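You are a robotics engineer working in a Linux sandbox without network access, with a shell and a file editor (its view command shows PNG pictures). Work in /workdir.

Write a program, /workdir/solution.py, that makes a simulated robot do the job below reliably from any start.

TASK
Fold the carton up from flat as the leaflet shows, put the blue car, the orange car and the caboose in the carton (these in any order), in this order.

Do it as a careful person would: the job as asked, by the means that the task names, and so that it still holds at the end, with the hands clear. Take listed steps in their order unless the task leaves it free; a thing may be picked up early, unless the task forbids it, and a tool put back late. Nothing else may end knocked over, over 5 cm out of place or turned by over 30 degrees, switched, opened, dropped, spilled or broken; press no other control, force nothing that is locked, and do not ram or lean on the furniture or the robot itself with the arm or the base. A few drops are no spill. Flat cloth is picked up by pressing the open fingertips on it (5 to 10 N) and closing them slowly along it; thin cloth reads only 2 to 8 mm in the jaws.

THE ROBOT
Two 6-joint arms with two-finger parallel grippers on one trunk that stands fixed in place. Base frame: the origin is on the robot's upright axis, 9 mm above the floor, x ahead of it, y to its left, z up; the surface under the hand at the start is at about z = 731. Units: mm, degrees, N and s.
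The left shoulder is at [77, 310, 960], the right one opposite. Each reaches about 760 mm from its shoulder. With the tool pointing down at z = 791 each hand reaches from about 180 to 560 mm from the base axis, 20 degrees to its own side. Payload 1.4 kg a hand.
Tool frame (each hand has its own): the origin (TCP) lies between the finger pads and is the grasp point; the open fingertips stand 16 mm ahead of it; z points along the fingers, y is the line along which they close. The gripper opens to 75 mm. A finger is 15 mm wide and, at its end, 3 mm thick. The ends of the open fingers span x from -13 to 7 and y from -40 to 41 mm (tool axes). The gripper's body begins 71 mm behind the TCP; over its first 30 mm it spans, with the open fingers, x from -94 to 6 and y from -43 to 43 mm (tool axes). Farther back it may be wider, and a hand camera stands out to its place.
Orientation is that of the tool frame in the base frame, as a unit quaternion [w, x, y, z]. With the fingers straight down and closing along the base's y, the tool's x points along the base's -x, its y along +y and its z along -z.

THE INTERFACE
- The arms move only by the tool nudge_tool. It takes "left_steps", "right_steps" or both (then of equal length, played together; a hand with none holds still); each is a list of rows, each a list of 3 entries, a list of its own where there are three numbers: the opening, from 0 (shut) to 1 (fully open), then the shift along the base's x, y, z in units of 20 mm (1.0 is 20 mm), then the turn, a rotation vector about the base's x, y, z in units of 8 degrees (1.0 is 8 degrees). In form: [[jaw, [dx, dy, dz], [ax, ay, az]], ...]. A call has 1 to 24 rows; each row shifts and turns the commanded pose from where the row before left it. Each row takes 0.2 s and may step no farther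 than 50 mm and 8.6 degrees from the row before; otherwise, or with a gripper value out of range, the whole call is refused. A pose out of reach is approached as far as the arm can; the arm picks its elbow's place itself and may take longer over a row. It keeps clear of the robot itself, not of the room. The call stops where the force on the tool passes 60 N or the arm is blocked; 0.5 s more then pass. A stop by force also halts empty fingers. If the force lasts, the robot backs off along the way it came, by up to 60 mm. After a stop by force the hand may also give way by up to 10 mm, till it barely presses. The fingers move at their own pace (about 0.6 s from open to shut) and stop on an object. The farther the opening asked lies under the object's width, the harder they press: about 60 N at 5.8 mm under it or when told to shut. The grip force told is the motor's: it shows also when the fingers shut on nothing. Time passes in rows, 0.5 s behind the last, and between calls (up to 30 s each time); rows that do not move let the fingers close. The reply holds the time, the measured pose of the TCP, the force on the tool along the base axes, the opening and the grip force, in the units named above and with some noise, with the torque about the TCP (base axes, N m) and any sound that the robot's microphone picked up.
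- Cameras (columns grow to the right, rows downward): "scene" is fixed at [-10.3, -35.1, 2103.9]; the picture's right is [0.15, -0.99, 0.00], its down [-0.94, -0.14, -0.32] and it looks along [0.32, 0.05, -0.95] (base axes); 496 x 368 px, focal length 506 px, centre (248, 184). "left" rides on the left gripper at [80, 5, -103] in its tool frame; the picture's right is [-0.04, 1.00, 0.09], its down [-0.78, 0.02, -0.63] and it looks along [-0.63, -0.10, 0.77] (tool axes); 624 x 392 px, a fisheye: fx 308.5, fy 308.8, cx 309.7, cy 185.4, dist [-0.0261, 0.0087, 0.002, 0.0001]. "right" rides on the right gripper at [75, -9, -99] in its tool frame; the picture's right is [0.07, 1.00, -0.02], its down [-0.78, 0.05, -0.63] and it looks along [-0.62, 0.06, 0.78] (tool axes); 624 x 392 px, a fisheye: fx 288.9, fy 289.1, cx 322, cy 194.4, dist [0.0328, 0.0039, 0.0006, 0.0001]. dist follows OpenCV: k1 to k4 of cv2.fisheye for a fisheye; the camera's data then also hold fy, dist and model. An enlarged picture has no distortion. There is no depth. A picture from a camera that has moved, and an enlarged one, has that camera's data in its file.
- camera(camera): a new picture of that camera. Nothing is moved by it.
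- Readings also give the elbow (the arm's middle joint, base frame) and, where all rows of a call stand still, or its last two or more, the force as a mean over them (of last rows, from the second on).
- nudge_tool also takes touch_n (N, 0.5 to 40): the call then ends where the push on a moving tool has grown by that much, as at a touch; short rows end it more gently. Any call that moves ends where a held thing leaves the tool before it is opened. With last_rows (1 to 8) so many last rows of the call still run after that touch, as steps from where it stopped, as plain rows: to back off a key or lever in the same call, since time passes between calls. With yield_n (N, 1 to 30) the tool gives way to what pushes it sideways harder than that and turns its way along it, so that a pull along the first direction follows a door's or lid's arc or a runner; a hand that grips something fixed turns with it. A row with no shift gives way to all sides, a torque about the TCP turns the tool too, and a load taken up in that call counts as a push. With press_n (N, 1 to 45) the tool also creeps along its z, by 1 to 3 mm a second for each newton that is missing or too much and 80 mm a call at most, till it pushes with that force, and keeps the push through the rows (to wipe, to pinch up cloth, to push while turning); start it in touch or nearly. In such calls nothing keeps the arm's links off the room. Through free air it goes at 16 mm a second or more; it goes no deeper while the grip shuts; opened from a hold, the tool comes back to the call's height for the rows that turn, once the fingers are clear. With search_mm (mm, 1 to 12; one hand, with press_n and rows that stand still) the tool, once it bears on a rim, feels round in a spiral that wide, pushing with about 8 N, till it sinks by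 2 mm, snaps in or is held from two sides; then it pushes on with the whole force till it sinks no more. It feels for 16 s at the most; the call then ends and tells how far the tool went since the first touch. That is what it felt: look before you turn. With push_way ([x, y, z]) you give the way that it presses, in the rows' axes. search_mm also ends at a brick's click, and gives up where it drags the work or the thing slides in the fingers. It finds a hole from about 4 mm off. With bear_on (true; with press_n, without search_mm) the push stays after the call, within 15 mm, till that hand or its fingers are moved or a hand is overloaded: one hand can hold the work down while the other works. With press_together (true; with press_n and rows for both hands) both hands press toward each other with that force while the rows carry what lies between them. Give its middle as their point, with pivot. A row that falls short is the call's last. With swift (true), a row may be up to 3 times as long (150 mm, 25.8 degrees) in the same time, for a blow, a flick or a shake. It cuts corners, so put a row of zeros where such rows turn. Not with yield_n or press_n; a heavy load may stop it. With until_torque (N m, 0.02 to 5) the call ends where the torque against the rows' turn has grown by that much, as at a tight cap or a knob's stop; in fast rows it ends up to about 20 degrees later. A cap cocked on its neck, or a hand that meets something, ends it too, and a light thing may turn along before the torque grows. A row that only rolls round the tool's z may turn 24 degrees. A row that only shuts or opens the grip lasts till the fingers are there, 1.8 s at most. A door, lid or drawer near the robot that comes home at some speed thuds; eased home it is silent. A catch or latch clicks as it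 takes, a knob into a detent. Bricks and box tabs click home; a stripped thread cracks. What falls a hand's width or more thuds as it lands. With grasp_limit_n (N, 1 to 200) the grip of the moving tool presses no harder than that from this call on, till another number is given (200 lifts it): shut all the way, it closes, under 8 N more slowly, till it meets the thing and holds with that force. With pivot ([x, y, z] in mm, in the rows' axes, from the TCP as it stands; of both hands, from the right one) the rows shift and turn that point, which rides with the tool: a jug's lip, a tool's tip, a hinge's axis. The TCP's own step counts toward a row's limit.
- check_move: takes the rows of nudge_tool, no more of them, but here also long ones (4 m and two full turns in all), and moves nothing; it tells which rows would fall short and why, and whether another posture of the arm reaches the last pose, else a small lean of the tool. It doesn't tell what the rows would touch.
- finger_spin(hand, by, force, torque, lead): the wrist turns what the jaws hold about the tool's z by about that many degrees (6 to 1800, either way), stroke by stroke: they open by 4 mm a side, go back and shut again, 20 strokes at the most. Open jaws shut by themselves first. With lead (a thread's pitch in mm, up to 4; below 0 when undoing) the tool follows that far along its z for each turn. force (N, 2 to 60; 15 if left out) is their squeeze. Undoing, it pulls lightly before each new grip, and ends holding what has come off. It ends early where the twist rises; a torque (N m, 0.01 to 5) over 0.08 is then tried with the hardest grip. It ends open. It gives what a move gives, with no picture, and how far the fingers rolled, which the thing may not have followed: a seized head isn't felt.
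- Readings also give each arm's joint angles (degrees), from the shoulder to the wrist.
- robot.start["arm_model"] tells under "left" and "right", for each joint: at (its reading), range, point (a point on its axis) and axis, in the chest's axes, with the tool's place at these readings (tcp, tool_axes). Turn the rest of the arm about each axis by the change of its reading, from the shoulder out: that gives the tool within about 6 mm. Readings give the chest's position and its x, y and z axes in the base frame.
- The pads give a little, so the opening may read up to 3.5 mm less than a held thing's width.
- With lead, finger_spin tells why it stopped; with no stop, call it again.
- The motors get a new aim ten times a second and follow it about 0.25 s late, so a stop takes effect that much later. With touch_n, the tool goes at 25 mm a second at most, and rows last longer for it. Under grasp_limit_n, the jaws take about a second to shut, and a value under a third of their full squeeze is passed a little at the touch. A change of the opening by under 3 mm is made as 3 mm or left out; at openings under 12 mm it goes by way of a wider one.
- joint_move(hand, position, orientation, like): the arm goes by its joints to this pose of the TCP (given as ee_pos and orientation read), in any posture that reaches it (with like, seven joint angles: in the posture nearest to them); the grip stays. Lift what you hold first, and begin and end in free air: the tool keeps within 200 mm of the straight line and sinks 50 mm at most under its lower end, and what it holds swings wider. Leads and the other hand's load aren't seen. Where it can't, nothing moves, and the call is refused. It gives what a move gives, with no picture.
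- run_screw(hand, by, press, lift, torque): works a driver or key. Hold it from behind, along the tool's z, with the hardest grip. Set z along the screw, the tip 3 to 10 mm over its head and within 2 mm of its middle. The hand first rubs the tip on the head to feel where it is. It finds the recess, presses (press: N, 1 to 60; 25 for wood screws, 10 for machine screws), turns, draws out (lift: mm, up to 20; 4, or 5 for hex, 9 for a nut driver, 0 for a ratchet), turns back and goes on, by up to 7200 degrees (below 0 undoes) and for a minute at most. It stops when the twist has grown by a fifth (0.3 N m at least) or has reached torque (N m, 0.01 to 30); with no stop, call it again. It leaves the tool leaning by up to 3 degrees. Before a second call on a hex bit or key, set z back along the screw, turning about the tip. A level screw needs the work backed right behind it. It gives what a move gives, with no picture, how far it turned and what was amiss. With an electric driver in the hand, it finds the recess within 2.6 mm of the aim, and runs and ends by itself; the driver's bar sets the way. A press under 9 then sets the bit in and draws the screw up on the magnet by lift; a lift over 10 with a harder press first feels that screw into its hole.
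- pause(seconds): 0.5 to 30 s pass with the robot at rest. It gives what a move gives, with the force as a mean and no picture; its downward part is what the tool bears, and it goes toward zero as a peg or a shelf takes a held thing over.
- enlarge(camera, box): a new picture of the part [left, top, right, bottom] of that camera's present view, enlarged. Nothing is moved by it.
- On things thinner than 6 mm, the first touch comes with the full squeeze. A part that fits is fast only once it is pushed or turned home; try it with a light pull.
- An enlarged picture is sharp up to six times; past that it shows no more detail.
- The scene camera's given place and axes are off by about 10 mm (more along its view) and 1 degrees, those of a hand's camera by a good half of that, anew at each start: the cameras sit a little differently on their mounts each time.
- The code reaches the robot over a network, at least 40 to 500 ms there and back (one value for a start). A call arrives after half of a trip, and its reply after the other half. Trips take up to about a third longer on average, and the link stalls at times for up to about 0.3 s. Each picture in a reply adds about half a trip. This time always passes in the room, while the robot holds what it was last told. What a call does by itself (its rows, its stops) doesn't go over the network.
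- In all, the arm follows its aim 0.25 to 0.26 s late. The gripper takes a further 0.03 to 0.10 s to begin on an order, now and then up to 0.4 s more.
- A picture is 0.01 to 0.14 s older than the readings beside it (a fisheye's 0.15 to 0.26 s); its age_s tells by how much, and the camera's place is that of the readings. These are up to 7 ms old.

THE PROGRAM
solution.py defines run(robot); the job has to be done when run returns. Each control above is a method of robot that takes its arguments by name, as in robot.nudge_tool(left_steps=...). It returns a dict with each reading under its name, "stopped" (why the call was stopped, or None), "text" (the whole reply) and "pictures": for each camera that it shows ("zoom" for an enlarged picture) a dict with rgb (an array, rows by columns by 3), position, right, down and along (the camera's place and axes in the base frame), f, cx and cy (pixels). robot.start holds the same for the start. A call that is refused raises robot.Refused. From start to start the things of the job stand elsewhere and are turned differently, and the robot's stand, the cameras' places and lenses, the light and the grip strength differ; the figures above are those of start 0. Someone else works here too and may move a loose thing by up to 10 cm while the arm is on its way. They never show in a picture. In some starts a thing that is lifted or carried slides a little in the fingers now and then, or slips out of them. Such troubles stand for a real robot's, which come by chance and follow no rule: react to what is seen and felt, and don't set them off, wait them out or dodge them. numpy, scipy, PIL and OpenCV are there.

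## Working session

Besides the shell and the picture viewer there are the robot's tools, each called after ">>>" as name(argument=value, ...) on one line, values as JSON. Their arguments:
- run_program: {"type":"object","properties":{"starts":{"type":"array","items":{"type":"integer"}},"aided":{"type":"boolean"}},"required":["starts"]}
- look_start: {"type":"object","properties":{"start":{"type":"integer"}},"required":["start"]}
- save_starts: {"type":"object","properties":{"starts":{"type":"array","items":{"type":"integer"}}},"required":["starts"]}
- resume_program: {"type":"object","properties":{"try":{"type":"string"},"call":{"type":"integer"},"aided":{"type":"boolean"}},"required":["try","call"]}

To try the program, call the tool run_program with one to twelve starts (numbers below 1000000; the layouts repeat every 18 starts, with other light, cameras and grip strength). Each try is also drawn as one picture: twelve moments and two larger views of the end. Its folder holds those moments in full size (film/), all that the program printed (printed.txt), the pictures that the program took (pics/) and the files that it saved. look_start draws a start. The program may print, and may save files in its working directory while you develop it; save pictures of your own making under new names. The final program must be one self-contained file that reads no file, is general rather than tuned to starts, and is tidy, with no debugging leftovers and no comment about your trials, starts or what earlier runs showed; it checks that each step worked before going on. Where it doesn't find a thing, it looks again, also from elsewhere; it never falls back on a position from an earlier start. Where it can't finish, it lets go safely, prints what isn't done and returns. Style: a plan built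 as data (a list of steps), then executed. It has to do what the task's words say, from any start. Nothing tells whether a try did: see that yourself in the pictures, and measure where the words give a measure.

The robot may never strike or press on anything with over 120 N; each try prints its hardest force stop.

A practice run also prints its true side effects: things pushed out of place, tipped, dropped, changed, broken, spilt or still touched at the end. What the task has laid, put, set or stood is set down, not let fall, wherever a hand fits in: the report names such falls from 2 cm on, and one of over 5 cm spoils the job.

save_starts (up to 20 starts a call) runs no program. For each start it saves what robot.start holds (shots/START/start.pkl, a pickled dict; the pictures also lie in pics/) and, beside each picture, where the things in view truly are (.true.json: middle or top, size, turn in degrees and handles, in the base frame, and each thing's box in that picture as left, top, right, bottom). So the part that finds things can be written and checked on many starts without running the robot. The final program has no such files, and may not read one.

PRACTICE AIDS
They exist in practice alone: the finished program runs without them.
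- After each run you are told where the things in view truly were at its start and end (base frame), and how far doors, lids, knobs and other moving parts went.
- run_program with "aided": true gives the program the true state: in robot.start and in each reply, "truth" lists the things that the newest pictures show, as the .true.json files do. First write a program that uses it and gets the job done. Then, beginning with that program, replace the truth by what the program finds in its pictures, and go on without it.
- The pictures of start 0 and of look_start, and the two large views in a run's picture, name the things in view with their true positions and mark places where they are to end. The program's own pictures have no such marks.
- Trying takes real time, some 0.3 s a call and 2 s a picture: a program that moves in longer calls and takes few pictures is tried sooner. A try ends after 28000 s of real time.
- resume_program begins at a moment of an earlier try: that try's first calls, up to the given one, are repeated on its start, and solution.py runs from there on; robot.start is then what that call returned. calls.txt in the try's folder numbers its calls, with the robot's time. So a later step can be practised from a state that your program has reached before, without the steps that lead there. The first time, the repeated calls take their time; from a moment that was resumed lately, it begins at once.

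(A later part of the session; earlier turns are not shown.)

```bash
cd /workdir && cat src/30_vision.py src/40_carton.py src/50_space.py
```

```text
# ---------------------------------------------------------------- pictures

class View:
    """A picture and the lens that took it."""

    def __init__(self, picture):
        self.rgb = np.asarray(picture["rgb"], np.float32)
        axes = np.column_stack([picture["right"], picture["down"], picture["along"]])
        self.told = pose_of(vec(*picture["position"]), turn(turn_vector(axes)))
        self.pose = self.told
        self.focal = vec(picture["f"], picture.get("fy") or picture["f"])
        self.centre = vec(picture["cx"], picture["cy"])
        self.bulge = vec(*picture["dist"]) if picture.get("model") == "fisheye" else None
        self.size = vec(*self.rgb.shape[1::-1])
        self.hidden = np.zeros(self.rgb.shape[:2], np.uint8)
        self.tint = np.zeros(3, np.float32)
        self.joints = self.mount = None

    def project(self, points, pose=None):
        local = within(self.pose if pose is None else pose, points)
        if self.bulge is None:
            return self.centre + self.focal * local[..., :2] / np.maximum(local[..., 2:], 1)
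        angle = np.arctan2(norm(local[..., :2]), local[..., 2])
        radius = angle * np.polyval(np.r_[self.bulge[::-1], 1], np.minimum(angle, 1.3)**2)
        return self.centre + self.focal * unit(local[..., :2]) * radius[..., None]

    def shows(self, pixels):
        inside = ((pixels > 3) & (pixels < self.size - 4)).all(-1)
        if self.bulge is not None:
            inside &= norm((pixels - self.centre) / self.focal) < 0.98
        return inside & (sample(self.hidden, pixels, cv2.INTER_NEAREST) == 0)

    def hide(self, points, margin):
        """Marks the outline of a convex body as not showing what lies behind it."""
        hull = cv2.convexHull(np.clip(self.project(points), -3000, 3000).astype(np.int32))
        cv2.fillConvexPoly(self.hidden, hull, 1)
        cv2.polylines(self.hidden, [hull], True, 1, 2 * margin + 1)

    def take_white(self, points):
        """Takes the picture's colour cast from points that lie on plain card."""
        pixels = self.project(points)
        colours = np.log(sample(self.rgb, pixels)[self.shows(pixels)] + 6)
        if len(colours) > 10:
            palest = colours[colours.min(1) >= np.median(colours.min(1))]
            self.tint = np.median(palest - palest.mean(1, keepdims=True), 0)

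    def paleness(self, blur):
        """High on card; low on the mat, the table, the cars and the robot's hands."""
        return cv2.GaussianBlur(np.log(self.rgb.min(2) + 20), (0, 0), blur)


def sample(image, pixels, method=cv2.INTER_LINEAR):
    grid = pixels.reshape(-1, pixels.shape[-2], 2).astype(np.float32)
    values = cv2.remap(image, grid, None, method, borderMode=cv2.BORDER_REPLICATE)
    return values.reshape(pixels.shape[:-1] + image.shape[2:])


def edge_frames(view, points, tangents, pose=None):
    """Pixels of edge points, with the edge's direction and its right-hand normal there."""
    pixels = view.project(points, pose)
    along = unit(view.project(points + tangents, pose) - pixels)
    return pixels, along, along[..., ::-1] * (-1, 1)


def snap_to_edges(view, points, tangents, pose, reach):
    """Where pale turns to dark within reach pixels of each outline point."""
    blur = np.clip(reach / 7, 0.7, 2)
    pixels, along, normals = edge_frames(view, points, tangents, pose)
    steps = np.arange(-reach - 1, reach + 1.01, 0.25)
    lines = pixels[:, None] + steps[:, None] * normals[:, None]
    pale = view.paleness(blur)
    profile = np.mean([sample(pale, lines + k * along[:, None], cv2.INTER_CUBIC) for k in (-1.5, 0, 1.5)], 0)
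    drop = profile[:, :-8] - profile[:, 8:]
    best = drop.argmax(1)
    found = pixels + steps[best + 4, None] * normals
    good = (drop.max(1) > 0.1 / blur) & (best > 0) & (best < drop.shape[1] - 1)
    return found, normals, good & view.shows(pixels) & view.shows(found)


def fit_camera(view, points, tangents, pose, reaches):
    """The camera's pose that lays an outline on the picture's edges, its covariance and the share that fits."""
    change = np.zeros(6)
    for reach in reaches:
        found, normals, good = snap_to_edges(view, points, tangents, nudged(pose, change), reach)

        def misses(trial):
            off = (view.project(points[good], nudged(pose, trial)) - found[good]) * normals[good]
            return np.r_[off.sum(1), trial / (50, 50, 50, 15, 15, 15)]

        fit = least_squares(misses, change, loss="cauchy", f_scale=max(0.4, reach / 5))
        change = fit.x
    pose = nudged(pose, change)
    share = (np.abs(fit.fun[:-6]) < 1).sum() / max(view.shows(view.project(points, pose)).sum(), 100)
    return pose, np.linalg.inv(fit.jac.T @ fit.jac + 1e-6 * np.eye(6)), share


def find_fingertips(views, expected):
    """Pixels of the two open fingertips: the peaks of what stays dark in all pictures of a hand."""
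    pale = np.max([view.rgb.min(2) / np.percentile(view.rgb.min(2), 92) for view in views], 0)
    tips, half, zoom = [], 32, 4
    for pixel in expected:
        steps = np.arange(-half, half, 1 / zoom)
        patch = sample(cv2.GaussianBlur(pale, (0, 0), 0.6), pixel + np.dstack(np.meshgrid(steps, steps)))
        dark = patch < (np.percentile(patch, 0.5) + np.percentile(patch, 60)) / 2
        _, labels = cv2.connectedComponents(dark.astype(np.uint8))
        rooted = labels[-1][labels[-1] > 0]
        if not len(rooted):
            return None
        rows, columns = np.nonzero(labels == np.bincount(rooted).argmax())
        peak = rows < rows.min() + 2.5 * zoom
        if rows.min() == 0 or np.ptp(columns[peak]) > 14 * zoom:
            return None
        tips.append(pixel - half + vec(columns[peak].mean(), rows.min()) / zoom)
    return np.array(tips)


def greenness(view):
    """About 1 on the cutting mat and 0 elsewhere."""
    red, green, blue = np.moveaxis(np.log(cv2.GaussianBlur(view.rgb, (0, 0), 1) + 6) - view.tint, -1, 0)
    return np.clip((green - red - 0.08) / 0.14, 0, 1) * (green > blue - 0.08)


def match_outline(views, images, frame, outline, span, yaws, cell):
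    """The level pose near a frame at which the images are high inside an outline and low around it."""
    edge = int((norm(outline).max() + 8 * cell) / cell)
    half = edge + int(span / cell)
    x, y = np.meshgrid(*[np.arange(-half, half + 1) * cell] * 2)
    ground = carry(frame, np.dstack([x, y, 0 * x]))
    total = np.zeros(x.shape, np.float32)
    for view, image in zip(views, images):
        pixels = view.project(ground)
        seen = view.shows(pixels).astype(np.float32)
        flat = sample(image.astype(np.float32), pixels) * seen
        around = cv2.GaussianBlur(flat, (0, 0), 3) / (cv2.GaussianBlur(seen, (0, 0), 3) + 1e-3)
        total += np.tanh((flat - around) * 6) * seen
    found = []
    for yaw in yaws:
        shape = np.zeros((2 * edge + 1,) * 2, np.uint8)
        corners = outline @ turn(Z, yaw)[:2, :2].T / cell + edge
        cv2.fillPoly(shape, [np.round(corners * 16).astype(np.int32)], 255, cv2.LINE_AA, 4)
        shape = shape.astype(np.float32)
        shape -= cv2.GaussianBlur(shape, (0, 0), 3)
        _, score, _, place = cv2.minMaxLoc(cv2.matchTemplate(total, shape / np.abs(shape).sum(), cv2.TM_CCORR))
        found.append((score, *((vec(*place) + edge - half) * cell), 0, yaw))
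    score, *place = max(found)
    return frame @ level_pose(*place), score


# ---------------------------------------------------------------- the carton

CARD = 3.0
WALL_HINGE, WALL_EDGE = 81.5, 142.6
EAR_HINGE = 107.3
SIDE_HINGE, TOP_HINGE, INNER_HINGE, SIDE_EDGE = 110.8, 171.9, 178.5, 236.9
WALL_HEIGHT = WALL_EDGE - WALL_HINGE
BOARD_HALF = vec(155, 400)
BOARD_THICKNESS = 9.0

# A panel is named by its kind and by the signs of x and y where it lies on the blank.
Panel = namedtuple("Panel", "kind x y")
FLOOR = Panel("floor", 0, 0)
WALLS = [Panel("wall", x, 0) for x in (-1, 1)]
EARS = [Panel("ear", x, y) for y in (1, -1) for x in (-1, 1)]
OUTERS = [Panel("outer", 0, y) for y in (-1, 1)]
INNERS = [Panel("inner", 0, y) for y in (1, -1)]
OUTLINES = {
    "floor": [(81.5, -110.8), (81.5, 110.8), (-81.5, 110.8), (-81.5, -110.8)],
    "wall": [(81.5, -107.3), (142.6, -107.3), (142.6, 107.3), (81.5, 107.3)],
    "ear": [(140.3, 107.3), (136.9, 159), (125, 184.3), (89, 184.3), (85, 180), (85, 107.3)],
    "outer": [(83, 110.8), (83, 171.9), (-83, 171.9), (-83, 110.8)],
    "inner": [(79.1, 178.5), (75.8, 236.9), (-75.8, 236.9), (-79.1, 178.5)],
}
# Cut edges of a quarter of the flat blank, with the card on their left.
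CUT_EDGES = [
    ((142.6, 0), (142.6, 105)), ((140.1, 112), (137.1, 156)), ((135.5, 162), (126.4, 181)),
    ((122, 184.3), (91, 184.3)), ((79.1, 178), (75.9, 234)), ((74, 236.9), (61, 236.9)),
    ((24, 236.9), (0, 236.9)), ((28, 106.7), (58, 106.7)), ((58, 101.9), (28, 101.9))]


def along(start, end, spacing):
    count = max(1, round(norm(end - start) / spacing))
    return start + np.outer((np.arange(count) + 0.5) / count, end - start)


def blank_outline():
    """Points on the upper cut edges of the flat blank, and the edges' directions there."""
    points, tangents = [], []
    for (start, end), x, y in product(CUT_EDGES, (1, -1), (1, -1)):
        start, end = vec(*start, CARD) * (x, y, 1), vec(*end, CARD) * (x, y, 1)
        points.append(along(start, end, 5))
        tangents.append(np.tile(unit(end - start) * x * y, (len(points[-1]), 1)))
    return np.vstack(points), np.vstack(tangents)


def blank_shape():
    quarter = vec((142.6, 107.3), (136.9, 159), (125, 184.3), (79, 184.3), (75.8, 236.9))
    half = np.vstack([quarter, quarter[::-1] * (-1, 1)])
    return np.vstack([half, -half])


def hinged(outward, distance, angle):
    """Folds what lies beyond a crease upwards."""
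    pivot = outward * distance + CARD / 2 * Z
    rotation = turn(np.cross(outward, Z), angle)
    return pose_of(pivot - rotation @ pivot, rotation)


def panel_pose(panel, folds):
    """Takes a panel from its place on the flat blank to where the folds put it."""
    x, y = panel.x * X, panel.y * Y
    if panel.kind == "wall":
        return hinged(x, WALL_HINGE, folds[panel])
    if panel.kind == "ear":
        return panel_pose(Panel("wall", panel.x, 0), folds) @ hinged(y, EAR_HINGE, folds[panel])
    if panel.kind == "outer":
        return hinged(y, SIDE_HINGE, folds[panel])
    if panel.kind == "inner":
        roll = hinged(y, TOP_HINGE, folds[panel] / 2) @ hinged(y, INNER_HINGE, folds[panel] / 2)
        return panel_pose(Panel("outer", 0, panel.y), folds) @ roll
    return np.eye(4)


def flat_corners(panel, height=CARD / 2):
    return np.array([(x * (panel.x or 1), y * (panel.y or 1), height) for x, y in OUTLINES[panel.kind]])


def rim_points(panels, folds):
    """Points along the rims of panels, in the carton's frame."""
    rims = []
    for panel in panels:
        corners = carry(panel_pose(panel, folds), flat_corners(panel))
        rims += [along(start, end, 9) for start, end in zip(corners, corners[1:])]
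    return np.vstack(rims)


def facing(panel):
    """The carton's frame turned so that x leads from this wall towards the middle."""
    return level_pose(0, 0, 0, np.degrees(np.arctan2(-panel.y, -panel.x)))


def sprung_back(angle):
    """Where a crease comes to rest after it was bent this far."""
    return max(0.0, 0.53 * angle - 2.5)


def crease_torque(angle, rest, length):
    """N mm that bend a crease of this length from its rest to the angle."""
    return 0.021 * length * (angle - max(rest, sprung_back(angle)))


# ---------------------------------------------------------------- room to move

Car = namedtuple("Car", "pose size")
BEAM = vec(-200, -440, 0), vec(165, 440, 861)
TRUNK = vec(-200, -190, 0), vec(70, 190, 2000)
FINGER_COUNT = 2 * len(FINGER_BALLS)
HAND_COUNT = FINGER_COUNT + len(HAND_BALLS)
HEADROOM = 65.0


class Space:
    """What is known of the things on the table, and how much room they leave the arms."""

    def __init__(self, carton, board):
        self.carton, self.board = carton, board
        self.folds = {panel: 0.0 for panel in WALLS + EARS + OUTERS + INNERS}
        self.cars = {}

    def standing(self, without=()):
        """Points on the rims of the panels that have left the mat."""
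        points = rim_points([panel for panel in self.folds if panel not in without], self.folds)
        return carry(self.carton, points[points[:, 2] > 20])

    def margins(self, hand, ways, card=()):
        """For each waypoint the mm left before a joint's end, the robot's body, the room, a car or the card."""
        jaws = [w.jaw for w in ways]
        gaps = []
        for posture in hand.postures(ways)[1:]:
            centres, radii = arm_balls(posture, jaws, hand.side)
            gaps.append(np.degrees(np.minimum(posture - JOINT_LOW, JOINT_HIGH - posture)) * (3, 3, 1, 3, 3, 3))
            gaps += [box_distance(centres, *box) - radii for box in (BEAM, TRUNK)]
        for side in (1, -1):
            gaps.append((norm(centres - SHOULDER * (1, side, 1)) - radii - 75)[:, :HAND_COUNT + 2])
        x, y, z = np.moveaxis(within(self.board, centres), -1, 0)
        leaflet = np.maximum(np.maximum((178 - x) * cos(30) + z * sin(30), z - 285), np.abs(y) - 270)
        gaps += [leaflet - radii, 545 - np.abs(y) - radii, (z - radii - 5)[:, FINGER_COUNT:]]
        for car in self.cars.values():
            gaps.append(box_distance(within(car.pose, centres), -car.size / 2, car.size / 2) - radii)
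        if len(card):
            nearest = cdist(centres[:, :HAND_COUNT].reshape(-1, 3), card).min(1)
            gaps.append(nearest.reshape(len(ways), -1) - radii[:HAND_COUNT])
        return np.min([gap.min(1) for gap in gaps], 0)

    def rank(self, options, card=(), enough=15.0):
        """The options that have room, best first: their cost grows as the room gets tight."""
        ranked = []
        for hand in {option.hand for option in options}:
            own = [option for option in options if option.hand is hand]
            margins = self.margins(hand, [w for option in own for w in option.ways], card)
            least = np.minimum.reduceat(margins, np.cumsum([0] + [len(option.ways) for option in own[:-1]]))
            ranked += [option._replace(cost=option.cost + 40 * max(0, 1 - room / enough)**2)
                       for option, room in zip(own, least) if room > 0]
        return sorted(ranked, key=lambda option: option.cost)

    def raised(self, hand, low):
        """Waypoints at travelling height over the given one, drawn aside as far as the reach needs; best first."""
        top = max([self.board[2, 3] + 60, *self.standing()[:, 2]])
        rise = max(0.0, top + HEADROOM - low.pose[2, 3])
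        inward = unit((SHOULDER * (1, hand.side, 1) - low.pose[:3, 3]) * (1, 1, 0))
        options = []
        for pull, away, tip in product((0, 20, -20, 45, -45, 80, 120), (0, 50), (0, 10, 20, 35)):
            shift = rise * Z + pull * inward + away * hand.side * Y
            pose = nudged(low.pose, np.r_[shift, tip * np.cross(Z, inward)])
            options.append(Option(abs(pull) / 2 + away / 6 + tip, hand, [Way(pose, low.jaw)]))
        return [option.ways[0] for option in self.rank(options)]


# One way of doing a thing: what speaks against it, who does it, its waypoints, and what else was chosen.
Option = namedtuple("Option", "cost hand ways choice", defaults=[None])


def best(options, complaint):
    if not options:
        raise Trouble(complaint)
    return min(options, key=lambda option: option.cost)


def swept(hand, ways):
    """Balls that fill the arm at these waypoints, where it is commanded to be and where it is."""
    centres, radii = arm_balls(np.vstack(hand.postures(ways)[1:]), [w.jaw for w in ways] * 2, hand.side)
    return centres.reshape(2, -1, 3), np.tile(radii, len(ways))


def gap_between(first, second):
    return min((cdist(a, b) - first[1][:, None] - second[1]).min() for a, b in zip(first[0], second[0])) - 12


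def joint_path(hand, first, last):
    """Waypoints along the straight line between two postures."""
    ends = hand.solve([first, last])[0]
    count = int(np.degrees(np.abs(ends[1] - ends[0]).max()) / 12) + 2
    return [Way(hand.true_pose(joints), last.jaw) for joints in np.linspace(*ends, count)[1:-1]] + [last]


def line_path(first, last, spacing=35):
    change = change_between(first.pose, last.pose)
    shares = np.linspace(0, 1, int(norm(change[:3]) / spacing) + 2)[1:]
    return [Way(nudged(first.pose, change * share), last.jaw) for share in shares]


class Mover:
    """Takes the hands from place to place through free air."""

    def __init__(self, rig, space):
        self.rig, self.space = rig, space

    def route(self, hand, goal, other=None):
        """Up, across and down to the goal, past the other hand if that is to stay; None if there is no way."""
        space = self.space
        card, balls = space.standing(), other and swept(other, [other.here])
        detours = [[]] + [[Way(pose_of(vec(x, hand.side * y, 960), downward()), goal.jaw)]
                          for y, x in product((120, 220, 320), (360, 300))]
        for detour, start, end in product(detours, space.raised(hand, hand.here)[:2], space.raised(hand, goal)[:2]):
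            stops = [start, *detour, end]
            across = [w for pair in zip(stops, stops[1:]) for w in joint_path(hand, *pair)]
            path = line_path(hand.here, start) + across + line_path(end, goal)
            if space.margins(hand, across, card).min() > -3 and not (other and gap_between(swept(hand, path), balls) < -4):
                return path
        return None

    def make_room(self, hand, balls):
        """Takes the hand out of the way of the other arm's balls, if it is in their way."""
        if gap_between(swept(hand, [hand.here]), balls) > 10:
            return
        rests = [Option(-y / 10 + abs(x - 270) / 10, hand, [Way(pose_of(vec(x, hand.side * y, 950), downward()), hand.jaw)])
                 for x, y in product((230, 270, 320), range(180, 501, 20))]
        for rest in self.space.rank(rests)[:12]:
            if gap_between(swept(hand, rest.ways), balls) > 0:
                if path := self.route(hand, rest.ways[0], self.rig.other(hand)):
                    return self.rig.move(hand, *path)
        raise Trouble("the %s hand can't get out of the way" % hand.name)

    def travel(self, hand, goal, then=(), settle=True, other_stays=False):
        """Goes to the goal, with the other hand clear of the way there and of the waypoints that follow."""
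        other = self.rig.other(hand)
        path = self.route(hand, goal, other if other_stays else None)
        if not path:
            raise Trouble("no free way for the %s hand" % hand.name)
        if not other_stays:
            self.make_room(other, swept(hand, path + list(then)))
        self.rig.move(hand, *path)
        if settle:
            self.rig.settle(hand, goal)
```

```bash
cd /workdir && cat src/60_eyes.py src/70_folding.py
```

```text
# ---------------------------------------------------------------- looking

TABLE_MIDDLE = level_pose(400, 50, 750, 0)
FINGERTIPS = vec((6.8, 39.8, 15.7), (6.8, -39.8, 15.7))
# A camera's pose in the frame of the flat blank, as fitted to one of its pictures.
Sighting = namedtuple("Sighting", "view pose covariance")


def sight_blank(view, guess, span, yaws):
    image = 0.4 * (view.paleness(0.7) - greenness(view))
    carton, _ = match_outline([view], [image], guess, blank_shape(), span, yaws, 5)
    reaches = (4, 3, 2) if view.bulge is None else (14, 10, 6, 3, 2)
    pose, covariance, share = fit_camera(view, *blank_outline(), np.linalg.inv(carton) @ view.pose, reaches)
    return Sighting(view, pose, covariance) if share > (0.5 if view.bulge is None else 0.75) else None


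class Eyes:
    """Finds the things, and learns from the flat blank how far each arm's readings are off."""

    def __init__(self, rig, space, mover):
        self.rig, self.space, self.mover = rig, space, mover
        self.random = np.random.default_rng(0)
        self.lenses = {hand: rig.hand_view(hand) for hand in rig.hands}
        self.views = []

    def viewpoints(self, hand, targets, distances=(220, 340)):
        """Poses from which the hand's camera sees much of the target points."""
        lens, options = self.lenses[hand], []
        for _ in range(500):
            yaw, ahead, left, distance, right, up = self.random.uniform(
                (-100, -25, -25, distances[0], -0.5, 0), (100, 35, 25, distances[1], 0.5, 0.5))
            pose = pose_of(np.zeros(3), downward(yaw, ahead, left))
            pose[:3, 3] = targets.mean(0) - carry(pose @ lens.mount, distance * unit(vec(right, -up, 1)))
            camera = pose @ lens.mount
            if pose[2, 3] < self.space.board[2, 3] + 70:
                continue
            lines = np.linspace(targets, camera[:3, 3], 8)
            free = (box_distance(lines, *BEAM) > -10).all(0)
            share = (lens.shows(lens.project(targets, camera)) & free).mean()
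            steepness = unit(camera[:3, 3] - targets.mean(0))[2]
            options.append(Option(100 * (1 - share) + 60 * (1 - steepness), hand, [Way(pose, FULL_JAW)], share))
        return self.space.rank(options, self.space.standing(), enough=50)

    def look_from(self, option):
        self.mover.travel(option.hand, option.ways[0], settle=False)
        self.rig.move(option.hand, *option.ways * 2)
        return self.rig.hand_view(option.hand)

    def find_board(self, views):
        plain = carry(self.space.carton, np.array(list(product(range(-100, 101, 20), range(-140, 141, 20), [CARD]))))
        for view in views:
            view.take_white(plain)
        mat, images = vec((1, 1), (-1, 1), (-1, -1), (1, -1)) * (BOARD_HALF - 5), list(map(greenness, views))
        rough, _ = match_outline(views, images, self.space.carton, mat, 110, np.arange(-30, 31, 1.5), 5)
        self.space.board, _ = match_outline(views, images, rough, mat, 30, np.arange(-2, 2.1, 0.4), 2.5)

    def calibrate(self, sightings):
        """Fits the blank's place and both arms' errors to the sightings of each hand."""
        tips = {}
        for hand, own in sightings.items():
            if len(own) > 1:
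                views = [sighting.view for sighting in own]
                tips[hand] = find_fingertips(views, views[0].project(FINGERTIPS, views[0].mount))

        def misses(values):
            to_blank, result = np.linalg.inv(level_pose(*values[:4])), []
            for hand, errors in zip(self.rig.hands, np.split(values[4:], 2)):
                result.append((errors - Hand.USUAL_ERRORS) / Hand.ERROR_SPREAD)
                for view, pose, covariance in sightings[hand]:
                    spread = np.linalg.cholesky(covariance + np.diag([0.6] * 3 + [0.15] * 3)**2)
                    result.append(np.linalg.solve(spread, change_between(pose, to_blank @ hand.camera_pose(view, errors))))
                if tips.get(hand) is not None:
                    seen = view.project(FINGERTIPS, nudged(view.mount, errors[Hand.MOUNT]))
                    result.append(2 * (seen - tips[hand]).ravel())
            return np.concatenate(result)

        place = np.r_[self.space.carton[:3, 3], yaw_of(self.space.carton)]
        values = least_squares(misses, np.r_[place, self.rig.left.errors, self.rig.right.errors]).x
        self.space.carton = level_pose(*values[:4])
        self.rig.left.errors, self.rig.right.errors = np.split(values[4:], 2)

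    def survey(self):
        sightings = {hand: [] for hand in self.rig.hands}
        scene = sight_blank(self.rig.scene_view(), TABLE_MIDDLE, 230, np.arange(-48, 49, 3))
        for hand, view in self.lenses.items():
            sightings[hand] += filter(None, [sight_blank(view, TABLE_MIDDLE, 230, np.arange(-48, 49, 3))])

        def update():
            self.calibrate(sightings)
            every = [s for own in sightings.values() for s in own] + [scene] * (scene is not None)
            for sighting in every:
                sighting.view.pose = self.space.carton @ sighting.pose
            self.views = [sighting.view for sighting in every]
            self.find_board(self.views)

        update()
        for hand in self.rig.hands:
            options = self.viewpoints(hand, carry(self.space.carton, blank_outline()[0][::6]))[:60]
            postures = hand.solve([option.ways[0] for option in options])[0]
            visited = [self.lenses[hand].joints]
            while len(sightings[hand]) < 6 and len(visited) < 10:
                novelty = cdist(postures, visited, w=(3, 3, 3, 2, 2, 0.5)).min(1)
                pick = np.argmax(60 * novelty - [option.cost for option in options])
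                visited.append(postures[pick])
                view = self.look_from(options[pick])
                sightings[hand] += filter(None, [sight_blank(view, self.space.carton, 130, np.arange(-21, 22, 3))])
        update()


# ---------------------------------------------------------------- folding

HOLD_FORCE = 30.0


def pad(rotation, jaw, inner):
    """The lowest point of the pad that lies towards (inner = 1) or away from (-1) the frame's +x."""
    return TIP + vec(-5.5 * np.tanh(8 * rotation[2, 0]), inner * np.sign(rotation[0, 1]) * jaw / 2, 0)


def across_crease(yaw, lean, tilt=0.0):
    """Jaws closing along the frame's x, leaning along the crease, the hand tilted inwards over it."""
    return turn(Y, tilt) @ turn(X, lean) @ downward(yaw)


def ray(angle):
    """Along a panel that has been folded this far, in the frame that faces it."""
    return vec(-cos(angle), 0, sin(angle))


def with_ears(wall):
    return [wall] + [ear for ear in EARS if ear.x == wall.x]


class Folder:
    """Bends the carton's creases."""

    def __init__(self, rig, space, mover):
        self.rig, self.space, self.mover = rig, space, mover

    def stances(self, places, tilts=(0,)):
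        """Hands, places along a crease and turns of the tool to choose from."""
        return product(self.rig.hands, places, (90, -90), range(-40, 41, 10), tilts)

    def pinches(self, panel, angle=32):
        """Ways to stand the open fingers astride a flat panel's edge and the crease next to it."""
        space = self.space
        frame = space.carton @ facing(panel)
        edge, width, span = (WALL_EDGE, 90, 67) if panel.x else (SIDE_EDGE, 12, 57)
        options = []
        for hand, y, yaw, lean, tilt in self.stances(np.linspace(-width, width, 7), [-2.5]):
            rotation, jaw = across_crease(yaw, lean, tilt), span + 8
            pin = pad(rotation, jaw, 1)
            landed = way(frame, vec(-edge - 8, y, 0), rotation, jaw, pad(rotation, jaw, -1))
            tilted = way(frame, within(frame, carry(landed.pose, pin)), turn(Y, angle) @ rotation, span, pin, -HOLD_FORCE * Z)
            rim = BOARD_HALF[0] - abs(within(space.board, carry(frame, vec(-edge, y, 0)))[0])
            cost = abs(lean) / 2 + abs(y) / 15 + np.interp(rim, (-25, -8, 8, 18), (15, 60, 60, 0))
            options.append(Option(cost, hand, [shifted(landed, 12 * Z), landed, tilted], angle))
        return space.rank(options, space.standing([panel]))

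    def lift_edge(self, panel):
        """One fingertip pins the card while the other squeezes the panel's edge; tilting the hand prises it up."""
        rig, frame = self.rig, self.space.carton @ facing(panel)
        _, hand, (hover, landed, tilted), angle = best(self.pinches(panel), "no room at the edge")
        shut = tilted.jaw - 15

        def pressing(waypoint, hook_force):
            rotation = frame[:3, :3].T @ waypoint.pose[:3, :3]
            pinned = pushing(waypoint._replace(jaw=shut), pad(rotation, tilted.jaw, 1), -HOLD_FORCE * Z)
            return pushing(pinned, pad(rotation, tilted.jaw, -1), hook_force * Z)

        self.mover.travel(hand, hover, [landed, tilted])
        rig.move(hand, landed, pushing(landed, TIP, -18 * Z), step=4)
        DBG('land', hand, frame, -1)
        astride = shifted(hand.here, 3 * frame[:3, 0])
        rig.move(hand, pressing(astride, -5)._replace(jaw=landed.jaw), *[pressing(astride, f) for f in (-5, -4, -3, -2, -2)],
                 grasp_limit_n=12)
        DBG('close', hand, frame, -1)
        rotation = frame[:3, :3].T @ hand.pose[:3, :3]
        pin = pad(rotation, hand.width + 3, 1)
        pivot = within(frame, carry(hand.pose, pin))
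        rig.move(hand, *[pressing(way(frame, pivot, turn(Y, tilt) @ rotation, shut, pin), 3)
                         for tilt in np.r_[1, np.linspace(3, angle, 6)]])
        DBG('tilt', hand, frame, -1)
        held = hand.width > shut + 3
        free = shifted(hand.here, 5 * Z)._replace(jaw=landed.jaw)
        rig.move(hand, free, free, shifted(free, 30 * Z), grasp_limit_n=200)
        DBG('rel', hand, frame, -1)
        if held:
            self.space.folds[panel] = 11 if panel.x else 5
        return held

    def pins(self, hand, card):
        """Ways for a hand to press the floor down, clear of the given card points."""
        options = []
        for x, y, yaw, ahead, left in product(
                (-40, -15, 15, 40), (-25, 0, 25, 50, 75), (-60, -30, 0, 30, 60), (-10, 0, 12, 24, 36), (0, 12, 24, 36)):
            rotation = downward(yaw, ahead, -hand.side * left)
            pressed = way(self.space.carton, vec(x, hand.side * y, CARD), rotation, 0, force=-HOLD_FORCE * Z)
            options.append(Option(np.hypot(ahead, left) / 2 + np.hypot(x, y) / 10 + abs(yaw) / 30, hand, [pressed]))
        return [option._replace(ways=[shifted(option.ways[0], rise * Z) for rise in (12, 0)] + option.ways)
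                for option in self.space.rank(options, card, enough=10)]

    def clamps(self, hand, wall, card):
        """Ways for a hand to hold a wall upright between its fingers and press the floor down at its foot."""
        frame, options = self.space.carton @ facing(wall), []
        for y, yaw, lean in product(range(-75, 76, 15), (90, -90), range(-40, 41, 10)):
            rotation = across_crease(yaw, lean)
            ways = [way(frame, vec(-WALL_HINGE - out, y, z), rotation, jaw) for out, z, jaw in (
                (14, 85, FULL_JAW), (14, 14, FULL_JAW), (9, 14, 45), (4, 14, 20), (0, 14, 6), (0, 12, 6), (0, CARD, 6))]
            options.append(Option(abs(lean) / 2 + abs(y) / 20, hand, ways + [pushing(ways[-1], TIP, -HOLD_FORCE * Z)]))
        return self.space.rank(options, card, enough=10)

    def team(self, options, *kinds):
        """The best of the options that leaves the other hand room for a hold of each kind, and those holds."""
        holds = {hand: [kind(self.rig.other(hand)) for kind in kinds] for hand in {option.hand for option in options}}
        teams = []
        for work in options[:60]:
            if teams and work.cost > best(teams, "").cost:
                break
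            balls, chosen = swept(work.hand, work.ways[::2]), []
            for own in holds[work.hand]:
                fitting = []
                for hold in own:
                    if fitting and hold.cost > best(fitting, "").cost:
                        break
                    gap = gap_between(balls, swept(hold.hand, [hold.ways[0], hold.ways[-1]]))
                    if gap > 0:
                        fitting.append(hold._replace(cost=hold.cost + max(0, 12 - gap)))
                chosen += sorted(fitting, key=lambda hold: hold.cost)[:1]
            if len(chosen) == len(kinds):
                teams.append(Option(work.cost + sum(hold.cost for hold in chosen), None, None, (work, *chosen)))
        for o in best(teams, "no room for both hands").choice: print('  team', o.hand.name, o.choice, '%.0f' % o.cost, within(self.space.carton, carry(o.ways[-1].pose, TIP)))
        return best(teams, "no room for both hands").choice

    def take_hold(self, hold, other_stays=False):
        """Lands the holding hand and presses from where it has come to rest."""
        hand = hold.hand
        self.mover.travel(hand, hold.ways[0], hold.ways, other_stays=other_stays)
        self.rig.move(hand, *hold.ways[1:-1], pushing(hold.ways[-2], TIP, -14 * Z), step=10)
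        DBG('hold', hand, self.space.carton, 0)
        return pushing(hand.here, TIP, -HOLD_FORCE * Z)

    def let_go(self, hold):
        loose = shifted(hold.hand.here, 8 * Z)
        self.rig.move(hold.hand, loose, loose._replace(jaw=hold.ways[0].jaw), hold.ways[0], step=20)

    def against(self, holder, pinned, worker, ways, **pace):
        """Plays the worker's waypoints while the holder pushes the other way."""
        counter = [pushing(pinned, TIP, -0.7 * w.wrench[:3] * (1, 1, 0)) for w in ways]
        for a, b in SPLIT(len(ways)):
            self.rig.play({worker: ways[a:b], holder: counter[a:b]}, **pace)
            DBG('w%d' % b, worker, self.space.carton, 0, ways[b - 1])

    def with_pin(self, options, moving, **pace):
        """Plays the best of the options while the other hand pins the floor, clear of the moving card."""
        card = np.vstack([self.space.standing()] + [carry(self.space.carton, points) for points in moving])
        work, hold = self.team(options, lambda hand: self.pins(hand, card))
        pinned = self.take_hold(hold)
        self.mover.travel(work.hand, work.ways[0], other_stays=True)
        self.against(hold.hand, pinned, work.hand, work.ways, **pace)
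        self.let_go(hold)

    def raise_wall(self, wall, farthest=152):
        """A pad takes the lifted edge and sweeps the wall far past upright, since it springs back."""
        space = self.space
        frame, start = space.carton @ facing(wall), space.folds[wall]
        angles = np.linspace(start, farthest, 13)
        options = []
        for hand, y, yaw, lean, tilt in self.stances((-90, -60, 0, 60, 90), (-20, -10, 0)):
            rotation, crease = across_crease(yaw, lean, tilt), vec(-WALL_HINGE, y, CARD / 2)

            def reach(angle, jaw, force=np.zeros(3), gap=0.0):
                depth = np.interp(angle, (40, 80), (min(17, WALL_HEIGHT * sin(start) - 2), 17))
                point = crease + WALL_HEIGHT * ray(angle) - depth * ray(max(angle, 90 + tilt)) - gap * X
                return way(frame, point - CARD / 2 * sin(angle) * X, rotation, jaw, pad(rotation, jaw, -1), force)

            ways = [shifted(reach(start, FULL_JAW, gap=9), 15 * Z), reach(start, FULL_JAW, -3 * Z, gap=9)]
            for angle in angles:
                bend = crease_torque(angle, start, 2 * EAR_HINGE) / (WALL_HEIGHT if angle < 90 + tilt else 44)
                force = bend * ray(angle + 90) - np.interp(angle, (35, 70), (6, 1)) * ray(angle)
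                ways.append(reach(angle, np.interp(angle, (30, 90), (FULL_JAW, 34)), force))
            ways += [ways[-1]] + [reach(angle, 34) for angle in (125, 95, 60)]
            ways.append(shifted(ways[-1], 35 * Z))
            options.append(Option(abs(lean) / 2 + (tilt + 20) / 3 + abs(y) / 30, hand, ways, (y, yaw, lean, tilt)))
        moving = [rim_points(with_ears(wall), {**space.folds, wall: angle}) for angle in angles[-5:]]
        self.with_pin(space.rank(options, space.standing(with_ears(wall))), moving, step=8)
        space.folds[wall] = sprung_back(farthest - 15)

    def tuck_ear(self, ear, farthest=142):
        """The shut fingers sweep an ear in and on, so that it springs back to nearly square."""
        space, wall = self.space, Panel("wall", ear.x, 0)
        folds = {**space.folds, wall: min(space.folds[wall], 70)}
        start, touch = folds[ear], vec(ear.x * 118, ear.y * 153, CARD / 2)
        angles = np.r_[start - 22, np.linspace(start, farthest, 10), 110, 80, 50]
        plates = [space.carton @ panel_pose(ear, {**folds, ear: angle}) for angle in angles]
        pushes = [0] + [crease_torque(angle, start, 56) / 46 + 0.5 for angle in angles[1:-3]] + [0] * 3
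        ridges = np.vstack([along(tip, root, 2) for tip, root in FINGER_RIDGES])
        ridges = np.vstack([ridges, ridges * (1, -1, 1)]) - TIP
        options = []
        for hand, yaw, ahead, left in product(
                self.rig.hands, range(-120, 121, 30), (-20, -10, 0, 12, 24, 36), (-24, -12, 0, 12, 24)):
            rotation = space.carton[:3, :3] @ downward(yaw, ahead, left)
            ways, overhang = [], []
            for plate, push in zip(plates, pushes):
                local = plate[:3, :3].T @ rotation
                finger = ridges @ local.T
                lead = finger[finger[:, 0] * ear.x < 20, 2].max()
                ways.append(way(plate, touch - (lead + CARD / 2) * Z, local, 0, force=push * Z))
                overhang.append(lead)
            ways = [shifted(ways[0], 35 * Z), *ways, shifted(ways[-1], 35 * Z)]
            cost = np.hypot(ahead, left) / 3 + max(overhang[4:]) / 2 + overhang[-4]
            options.append(Option(cost, hand, ways, (yaw, ahead, left)))
        moving = [rim_points([ear], {**folds, ear: angle}) for angle in (90, 115, farthest + 5)]
        self.with_pin(space.rank(options, space.standing([ear]), enough=8), moving, step=10)
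        space.folds[ear] = sprung_back(farthest)

    def side_way(self, frame, y, rotation, upright, roll, jaw, inner, reach=47.0, effort=1.0):
        """A fingertip on the side flap, with the outer wall so far up and the inner wall so far rolled."""
        top = vec(-SIDE_HINGE, y, CARD / 2) + WALL_HEIGHT * ray(upright)
        heading, steepest = upright + roll, np.degrees(np.arctan2(-rotation[2, 2], rotation[0, 2]))
        edge = top + 6.6 * ray(upright + roll / 2) + 58.4 * ray(heading) - CARD / 2 * ray(heading + 90)
        point = edge - (65 - reach) * ray(max(heading, steepest))
        push = np.interp(heading, (0, 40, 90, 160), (0.5, 1.5, 2.2, 3.2)) * effort
        force = push * ray(np.interp(heading, (0, 90, 160, 225, 270), (90, 180, 230, 285, 360)))
        force -= np.interp(heading, (40, 80), (4, 0)) * effort * ray(upright + roll / 2)
        at = pad(rotation, jaw + np.interp(heading, (90, 180), (10, 0)) * (inner > 0), inner)
        return way(frame, point, rotation, jaw, at, force)

    def raise_side(self, outer):
        """A pad takes the lifted side flap, slides down to the outer wall and pushes that past upright."""
        space, inner = self.space, Panel("inner", 0, outer.y)
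        frame, start = space.carton @ facing(outer), vec(space.folds[outer], space.folds[inner])
        height = WALL_HEIGHT * sin(start[0]) + 62 * sin(start.sum())
        options = []
        for hand, y, yaw, lean, tilt in self.stances((-66, -10, 0, 10, 66), (-20, -10, 0)):
            rotation = across_crease(yaw, lean, tilt)
            ways = [self.side_way(frame, y, rotation, *shape, FULL_JAW, -1,
                                  np.interp(shape.sum(), (35, 80), (65 - min(30, height), 35)))
                    for shape in np.linspace(start, (42, 40), 7)]
            outside = pushing(shifted(ways[0], -9 * frame[:3, 0]), TIP, -6 * Z)
            ways[0] = pushing(ways[0], TIP, -3 * Z)
            ways += [way(frame, vec(-SIDE_HINGE - out, y, z), rotation, 65, pad(rotation, 65, -1), push * X) for out, z, push in (
                (35, 68, 2.5), (18, 60, 3), (0, 54, 4), (-12, 50, 5), (-22, 47, 6), (-22, 47, 6), (10, 58, 0), (55, 66, 0))]
            ways = [shifted(outside, 15 * Z), outside, *ways, shifted(ways[-1], 60 * Z - 10 * frame[:3, 0])]
            options.append(Option(abs(lean) / 2 + (tilt + 20) / 2 + abs(y) / 6, hand, ways, (y, yaw, lean, tilt)))
        flaps = [outer, inner] + [ear for ear in EARS if ear.y == outer.y]
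        moving = [rim_points([outer, inner], {**space.folds, outer: angle, inner: 40}) for angle in (90, 115)]
        self.with_pin(space.rank(options, space.standing(flaps)), moving, step=10)
        space.folds[outer], space.folds[inner] = sprung_back(110), 22

    def roll_side(self, inner):
        """One finger rolls the inner wall over and down while the other backs the outer wall; the jaws click it home.

        The ear of a wall that leans out would prop the inner wall up, so the other hand holds
        one wall upright till the inner wall lies level over its ear, and then the other wall.
        """
        space, outer = self.space, Panel("outer", 0, inner.y)
        frame, start = space.carton @ facing(outer), vec(space.folds[outer] - 8, space.folds[inner])
        options = []
        for hand, y, yaw, lean, tilt in self.stances((-25, 0, 25), (-15, -5)):
            rotation = across_crease(yaw, lean, tilt)
            over = [self.side_way(frame, y, rotation, *shape, 14, 1) for shape in np.linspace(start, (90, 55), 6)]
            outside = shifted(over[0], -20 * frame[:3, 0])
            over = [shifted(outside, 30 * Z), outside, *over]
            over += [self.side_way(frame, y, rotation, 90, roll, jaw, 1) for roll, jaw in ((60, 40), (68, 68), (78, 68), (88, 62))]
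            down = [self.side_way(frame, y, across_crease(yaw, lean, np.interp(roll, (120, 170), (tilt, 0))),
                                  90, roll, 14 + 50 * sin(roll), 1, effort=roll < 160) for roll in range(100, 181, 10)]
            down += [down[-1]._replace(jaw=5)] * 5 + [down[-1]._replace(jaw=30)] * 2
            down.append(shifted(down[-1], 65 * Z))
            options.append(Option(abs(lean) / 2 + (tilt + 15) / 2 + abs(y) / 5, hand, over + down, len(over)))
        flaps = [outer, inner] + [ear for ear in EARS if ear.y == inner.y]
        moving = carry(space.carton, np.vstack([rim_points([outer, inner], {outer: 95, inner: roll}) for roll in range(40, 160, 20)]))
        work, first, second = self.team(space.rank(options, space.standing(flaps), enough=8), *[
            lambda hand, wall=wall: self.clamps(hand, wall, np.vstack([space.standing([wall]), moving])) for wall in WALLS])
        pinned = self.take_hold(first)
        self.mover.travel(work.hand, work.ways[0], other_stays=True)
        self.against(first.hand, pinned, work.hand, work.ways[:work.choice], step=10)
        self.let_go(first)
        pinned = self.take_hold(second, other_stays=True)
        self.against(second.hand, pinned, work.hand, work.ways[work.choice:], step=10, grasp_limit_n=25)
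        self.let_go(second)
        space.folds.update({panel: 90 for panel in flaps + WALLS})
        space.folds[inner] = 180
```

```bash
cd /workdir && cat dev/dbg.py dev/t1.py dev/t3.py tools/dry.py tools/env.py tmp/a.py build.sh tools/mkstate.py; cat shots/0/pics/*scene.true.json | head -120
```

```text
import pickle
np.set_printoptions(suppress=True,precision=1,linewidth=200)
class Spy:
    def __init__(s,r): s.r=r; s.start=r.start; s.Refused=r.Refused; s.T={}; s.n=0; s.note(r.start); s.seen=set(); s.pics=[]
    def note(s,r):
        for t in r.get('truth',[]): s.T[t['name']]=t
    def __getattr__(s,k):
        def f(**kw):
            r=getattr(s.r,k)(**kw); s.note(r); s.n+=1
            if k=='nudge_tool':
                for l in r['text'].split('\n'):
                    if not l.startswith(('time_s','stops so far','left_','right_','chest','left joints allow','right joints allow','hardest')): print('  !',s.n,l[:170])
            return r
        return f
G={}
def tpose(t,top=0): return level_pose(*t['centre'][:2],t['foot_top_z'][top],t['yaw']+90)
def tfolds():
    T=G['spy'].T; g=lambda n:T.get('carton '+n,{}).get('now',0); S={1:'left ',-1:'right '}; F={-1:'front ',1:'back '}
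    f={p:g(F[p.x]+'wall') for p in WALLS}; f.update({p:g(S[p.y]+F[p.x]+'ear') for p in EARS}); f.update({p:g(S[p.y]+'outer wall') for p in OUTERS})
    f.update({p:g(S[p.y]+'wall top')+g(S[p.y]+'inner wall') for p in INNERS}); return f
def DBG(tag,hand,frame,inner,goal=None):
    T=G['spy'].T; R=frame[:3,:3].T@hand.pose[:3,:3]; c=T.get('carton')
    p=within(frame,carry(hand.pose,pad(R,hand.width,inner)))
    if goal is not None: p=frame[:3,:3].T@(hand.pose[:3,3]-goal.pose[:3,3])
    now={''.join(w[0] for w in n.split()[1:]):round(t['now']) for n,t in sorted(T.items()) if n.startswith('carton') and 'now' in t}
    if c: now['c']=(*map(int,c['centre']),int(c['yaw']))
    ang=' '.join('%s=%s'%(k,v) for k,v in now.items() if v!=G.get('now',{}).get(k,0)); G['now']=now
    if 'hook' in G and tag[0]=='w': G['hook']()
    print(G['spy'].n,tag,hand.name[0],p,'w%.0f g%.0f'%(hand.width,hand.squeeze),'F',(frame[:3,:3].T@hand.force).round().astype(int),ang)
def SPLIT(n): return [(a,min(n,a+G.get('split',99))) for a in range(0,n,G.get('split',99))]
def zoom(rig,P,mm=150):
    v=G['scene']; u=v.project(P); h=mm*v.focal[0]/norm(P-v.pose[:3,3])
    rig.robot.enlarge(camera='scene',box=[max(0,u[0]-h*1.35),max(0,u[1]-h),min(496,u[0]+h*1.35),min(368,u[1]+h)])
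def tcars(space):
    T=G['spy'].T; d=G['shift']
    for n in('blue car','orange car','caboose'):
        if n in T: space.cars[n]=Car(level_pose(*(vec(*T[n]['centre'])+d),T[n]['yaw']),vec(*T[n]['size']))
def save(rig,space,eyes):
    pickle.dump(dict(n=G['spy'].n,T=G['spy'].T,hands=[(h.errors,h.command,h.jaw) for h in rig.hands],carton=space.carton,board=space.board,folds={tuple(k):v for k,v in space.folds.items()},shift=G['shift']),open('state_%d.pkl'%G['spy'].n,'wb'))
def boot(robot,state=None):
    G['spy']=spy=Spy(robot); rig=Rig(spy); space=Space(TABLE_MIDDLE,TABLE_MIDDLE); mover=Mover(rig,space); eyes=Eyes(rig,space,mover); G['scene']=rig.scene_view()
    if state:
        s=pickle.loads(state); spy.T={**s['T'],**spy.T}; spy.n+=s['n']; space.carton,space.board,G['shift']=s['carton'],s['board'],s['shift']; space.folds={Panel(*k):v for k,v in s['folds'].items()}
        for h,v in zip(rig.hands,s['hands']): h.errors,h.command,h.jaw=v
    else:
        eyes.survey(); d=change_between(tpose(spy.T['carton']),space.carton); G['shift']=d[:3]
        print('carton',d,'board',change_between(tpose(spy.T['stock box kit board'],1),space.board)-d)
    tcars(space); save(rig,space,eyes)
    return rig,space,mover,eyes,Folder(rig,space,mover)
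def hzoom(rig,eyes,hand,P,h=60):
    v=eyes.lenses[hand]; u=v.project(P,hand.pose@nudged(v.mount,hand.errors[Hand.MOUNT])); u=np.clip(u,h,v.size-h)
    rig.robot.enlarge(camera=hand.name,box=[u[0]-h,u[1]-h,u[0]+h,u[1]+h])
def run(robot):
    rig,space,mover,eyes,f=boot(robot,globals().get("STATE")); G["split"]=16
    def done(): save(rig,space,eyes)
    def lift(p):
        for k in range(3):
            if f.lift_edge(p): break
    for w in WALLS: lift(w); f.raise_wall(w); done()
    G['split']=12
    for e in EARS: f.tuck_ear(e); done()
    for o in OUTERS: lift(Panel("inner",0,o.y)); G["split"]=5; f.raise_side(o); done()
    G['split']=3
    for i in INNERS: f.roll_side(i); done()
def run(robot):
    rig,space,mover,eyes,f=boot(robot,STATE); h=rig.left
    for lim in (25,25,25,25,40,40,60):
        r=rig.robot.nudge_tool(left_steps=[[3/75,[0,0,0],[0,0,0]]]*10,grasp_limit_n=lim); h.read(r); DBG('sq',h,space.carton,0)
        if 'click' in r['text']: break
    hzoom(rig,eyes,h,carry(space.carton,vec(0,100,30)),150)
    h.command=h.reading
    rig.move(h,*[h.here._replace(jaw=40)]*3); DBG('open',h,space.carton,0)
    rig.move(h,shifted(h.here,90*Z)); DBG('up',h,space.carton,0); rig.hand_view(h); rig.hand_view(rig.right)
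# planner without the simulator: hands go exactly where they are told
exec(open('tools/env.py').read())
def DBG(*a): pass
def SPLIT(n): return [(0,n)]
def _play(self,paths,*a,**k):
    for h,w in paths.items():
        h.joints=h.solve([w[-1]])[0][0]; h.reading=h.command=forward(h.joints,h.side)[0]; h.jaw=w[-1].jaw; h.width=max(h.jaw,h.jaw+12 if h.jaw in(52,42) else 0)
Rig.play=_play
Rig.passable=lambda *a:True
def dry(s,state=None):
    rig=Rig(Fake(start(s))); T=truth(s); space=Space(tpose(T['carton']),tpose(T['stock box kit board'],1))
    for n in('blue car','orange car','caboose'):
        if n in T: space.cars[n]=Car(level_pose(*T[n]['centre'],T[n]['yaw']),vec(*T[n]['size']))
    if state:
        st=pickle.load(open(state,'rb')); space.folds={Panel(*k):v for k,v in st['folds'].items()}
    mover=Mover(rig,space)
    return rig,space,mover,Folder(rig,space,mover)
import glob,pickle,sys,json,time
sys.path.insert(0,'tools')
for _f in sorted(glob.glob('src/*.py')): exec(compile(open(_f).read(),_f,'exec'))
np.set_printoptions(suppress=True,precision=1,linewidth=170)
from truths import truth
def tpose(t,top=0): return level_pose(*t['centre'][:2],t['foot_top_z'][top],t['yaw']+90)
class Fake:
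    def __init__(s,st): s.start=st
    def camera(s,camera): return s.start
def start(s): return pickle.load(open(f'shots/{s}/start.pkl','rb'))
exec(open('tools/dry.py').read())
for s in map(int,sys.argv[1:]):
    rig,space,mover,f=dry(s); t=time.time(); print('start',s)
    for fn,p in [(g,w) for w in WALLS for g in(f.lift_edge,f.raise_wall)]+[(f.tuck_ear,e) for e in EARS]+[g for w in OUTERS for g in((f.lift_edge,Panel("inner",0,w.y)),(f.raise_side,w))]+[(f.roll_side,i) for i in INNERS]:
        try: fn(p)
        except Trouble as e: print('  FAIL',fn.__name__,tuple(p),e)
    print(time.time()-t)
#!/bin/bash
cat src/*.py "$@" > solution.py
import sys
open('dev/state.py','w').write('STATE=%r\n'%open(sys.argv[1],'rb').read())
{"time_s": 0.0, "things": [{"name": "carton", "centre": [407.0, 32.0, 741.0], "size": [221.0, 163.0, 3.0], "yaw": -93.0, "tilt": 0, "foot_top_z": [740.0, 743.0], "box": [207, 157, 296, 226]}, {"name": "blue car", "centre": [557.0, -308.0, 764.0], "size": [152.0, 36.0, 44.0], "yaw": -135.0, "tilt": 0, "foot_top_z": [742.0, 786.0], "box": [358, 129, 402, 177]}, {"name": "carton inside", "top": [411.0, 32.0, 743.0], "size": [177.0, 136.0], "yaw": -93.0}, {"name": "orange car", "centre": [407.0, -367.0, 762.0], "size": [152.0, 36.0, 46.0], "yaw": 41.0, "tilt": 5, "foot_top_z": [732.0, 792.0], "box": [378, 182, 420, 234]}, {"name": "caboose", "centre": [376.0, 389.0, 768.0], "size": [147.0, 39.0, 51.0], "yaw": -83.0, "tilt": 0, "foot_top_z": [743.0, 794.0], "box": [96, 173, 150, 190]}, {"name": "carton right front ear", "centre": [288.0, -106.0, 741.0], "handles": [[290.0, -139.0, 741.0]], "moves": "turns", "axis": [-1.0, 0.06, 0.0], "pivot": [288.0, -69.0, 741.0], "now": -0.0, "shut_open": [90.0, 0.0], "box": [280, 227, 312, 249]}, {"name": "carton right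 wall top", "centre": [397.0, -143.0, 741.0], "moves": "turns", "axis": [-1.0, 0.06, 0.0], "pivot": [397.0, -140.0, 741.0], "now": 0.0, "shut_open": [90.0, 0.0], "box": [308, 200, 315, 230]}, {"name": "carton right inner wall", "centre": [395.0, -177.0, 741.0], "handles": [[393.0, -199.0, 741.0]], "moves": "turns", "axis": [-1.0, 0.06, 0.0], "pivot": [397.0, -146.0, 741.0], "now": 0.0, "shut_open": [90.0, 0.0], "box": [310, 203, 336, 232]}, {"name": "carton right outer wall", "centre": [399.0, -109.0, 741.0], "moves": "turns", "axis": [-1.0, 0.06, 0.0], "pivot": [401.0, -79.0, 741.0], "now": 0.0, "shut_open": [90.0, 0.0], "box": [285, 171, 313, 231]}, {"name": "carton front wall", "centre": [295.0, 38.0, 741.0], "moves": "turns", "axis": [0.06, 1.0, 0.0], "pivot": [326.0, 37.0, 741.0], "now": -0.0, "shut_open": [90.0, 0.0], "box": [203, 211, 284, 248]}, {"name": "carton left inner wall", "centre": [419.0, 240.0, 741.0], "handles": [[421.0, 262.0, 741.0]], "moves": "turns", "axis": [1.0, -0.06, 0.0], "pivot": [417.0, 210.0, 741.0], "now": 0.0, "shut_open": [90.0, 0.0], "box": [163, 151, 196, 205]}, {"name": "carton right back ear", "centre": [509.0, -119.0, 741.0], "handles": [[503.0, -151.0, 741.0]], "moves": "turns", "axis": [-1.0, 0.06, 0.0], "pivot": [513.0, -82.0, 741.0], "now": -0.0, "shut_open": [90.0, 0.0], "box": [295, 152, 313, 171]}, {"name": "stock box kit board", "centre": [403.0, 30.0, 735.0], "size": [800.0, 310.0, 9.0], "yaw": -82.0, "tilt": 0, "foot_top_z": [731.0, 740.0], "box": [105, 140, 398, 249]}, {"name": "carton left front ear", "centre": [305.0, 183.0, 741.0], "handles": [[311.0, 215.0, 741.0]], "moves": "turns", "axis": [1.0, -0.06, 0.0], "pivot": [301.0, 146.0, 741.0], "now": -0.0, "shut_open": [90.0, 0.0], "box": [177, 207, 207, 232]}, {"name":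 "carton left wall top", "centre": [417.0, 207.0, 741.0], "moves": "turns", "axis": [1.0, -0.06, 0.0], "pivot": [417.0, 203.0, 741.0], "now": -0.0, "shut_open": [90.0, 0.0], "box": [183, 153, 198, 206]}, {"name": "carton left outer wall", "centre": [415.0, 173.0, 741.0], "moves": "turns", "axis": [1.0, -0.06, 0.0], "pivot": [413.0, 142.0, 741.0], "now": 0.0, "shut_open": [90.0, 0.0], "box": [185, 152, 219, 211]}]}
```

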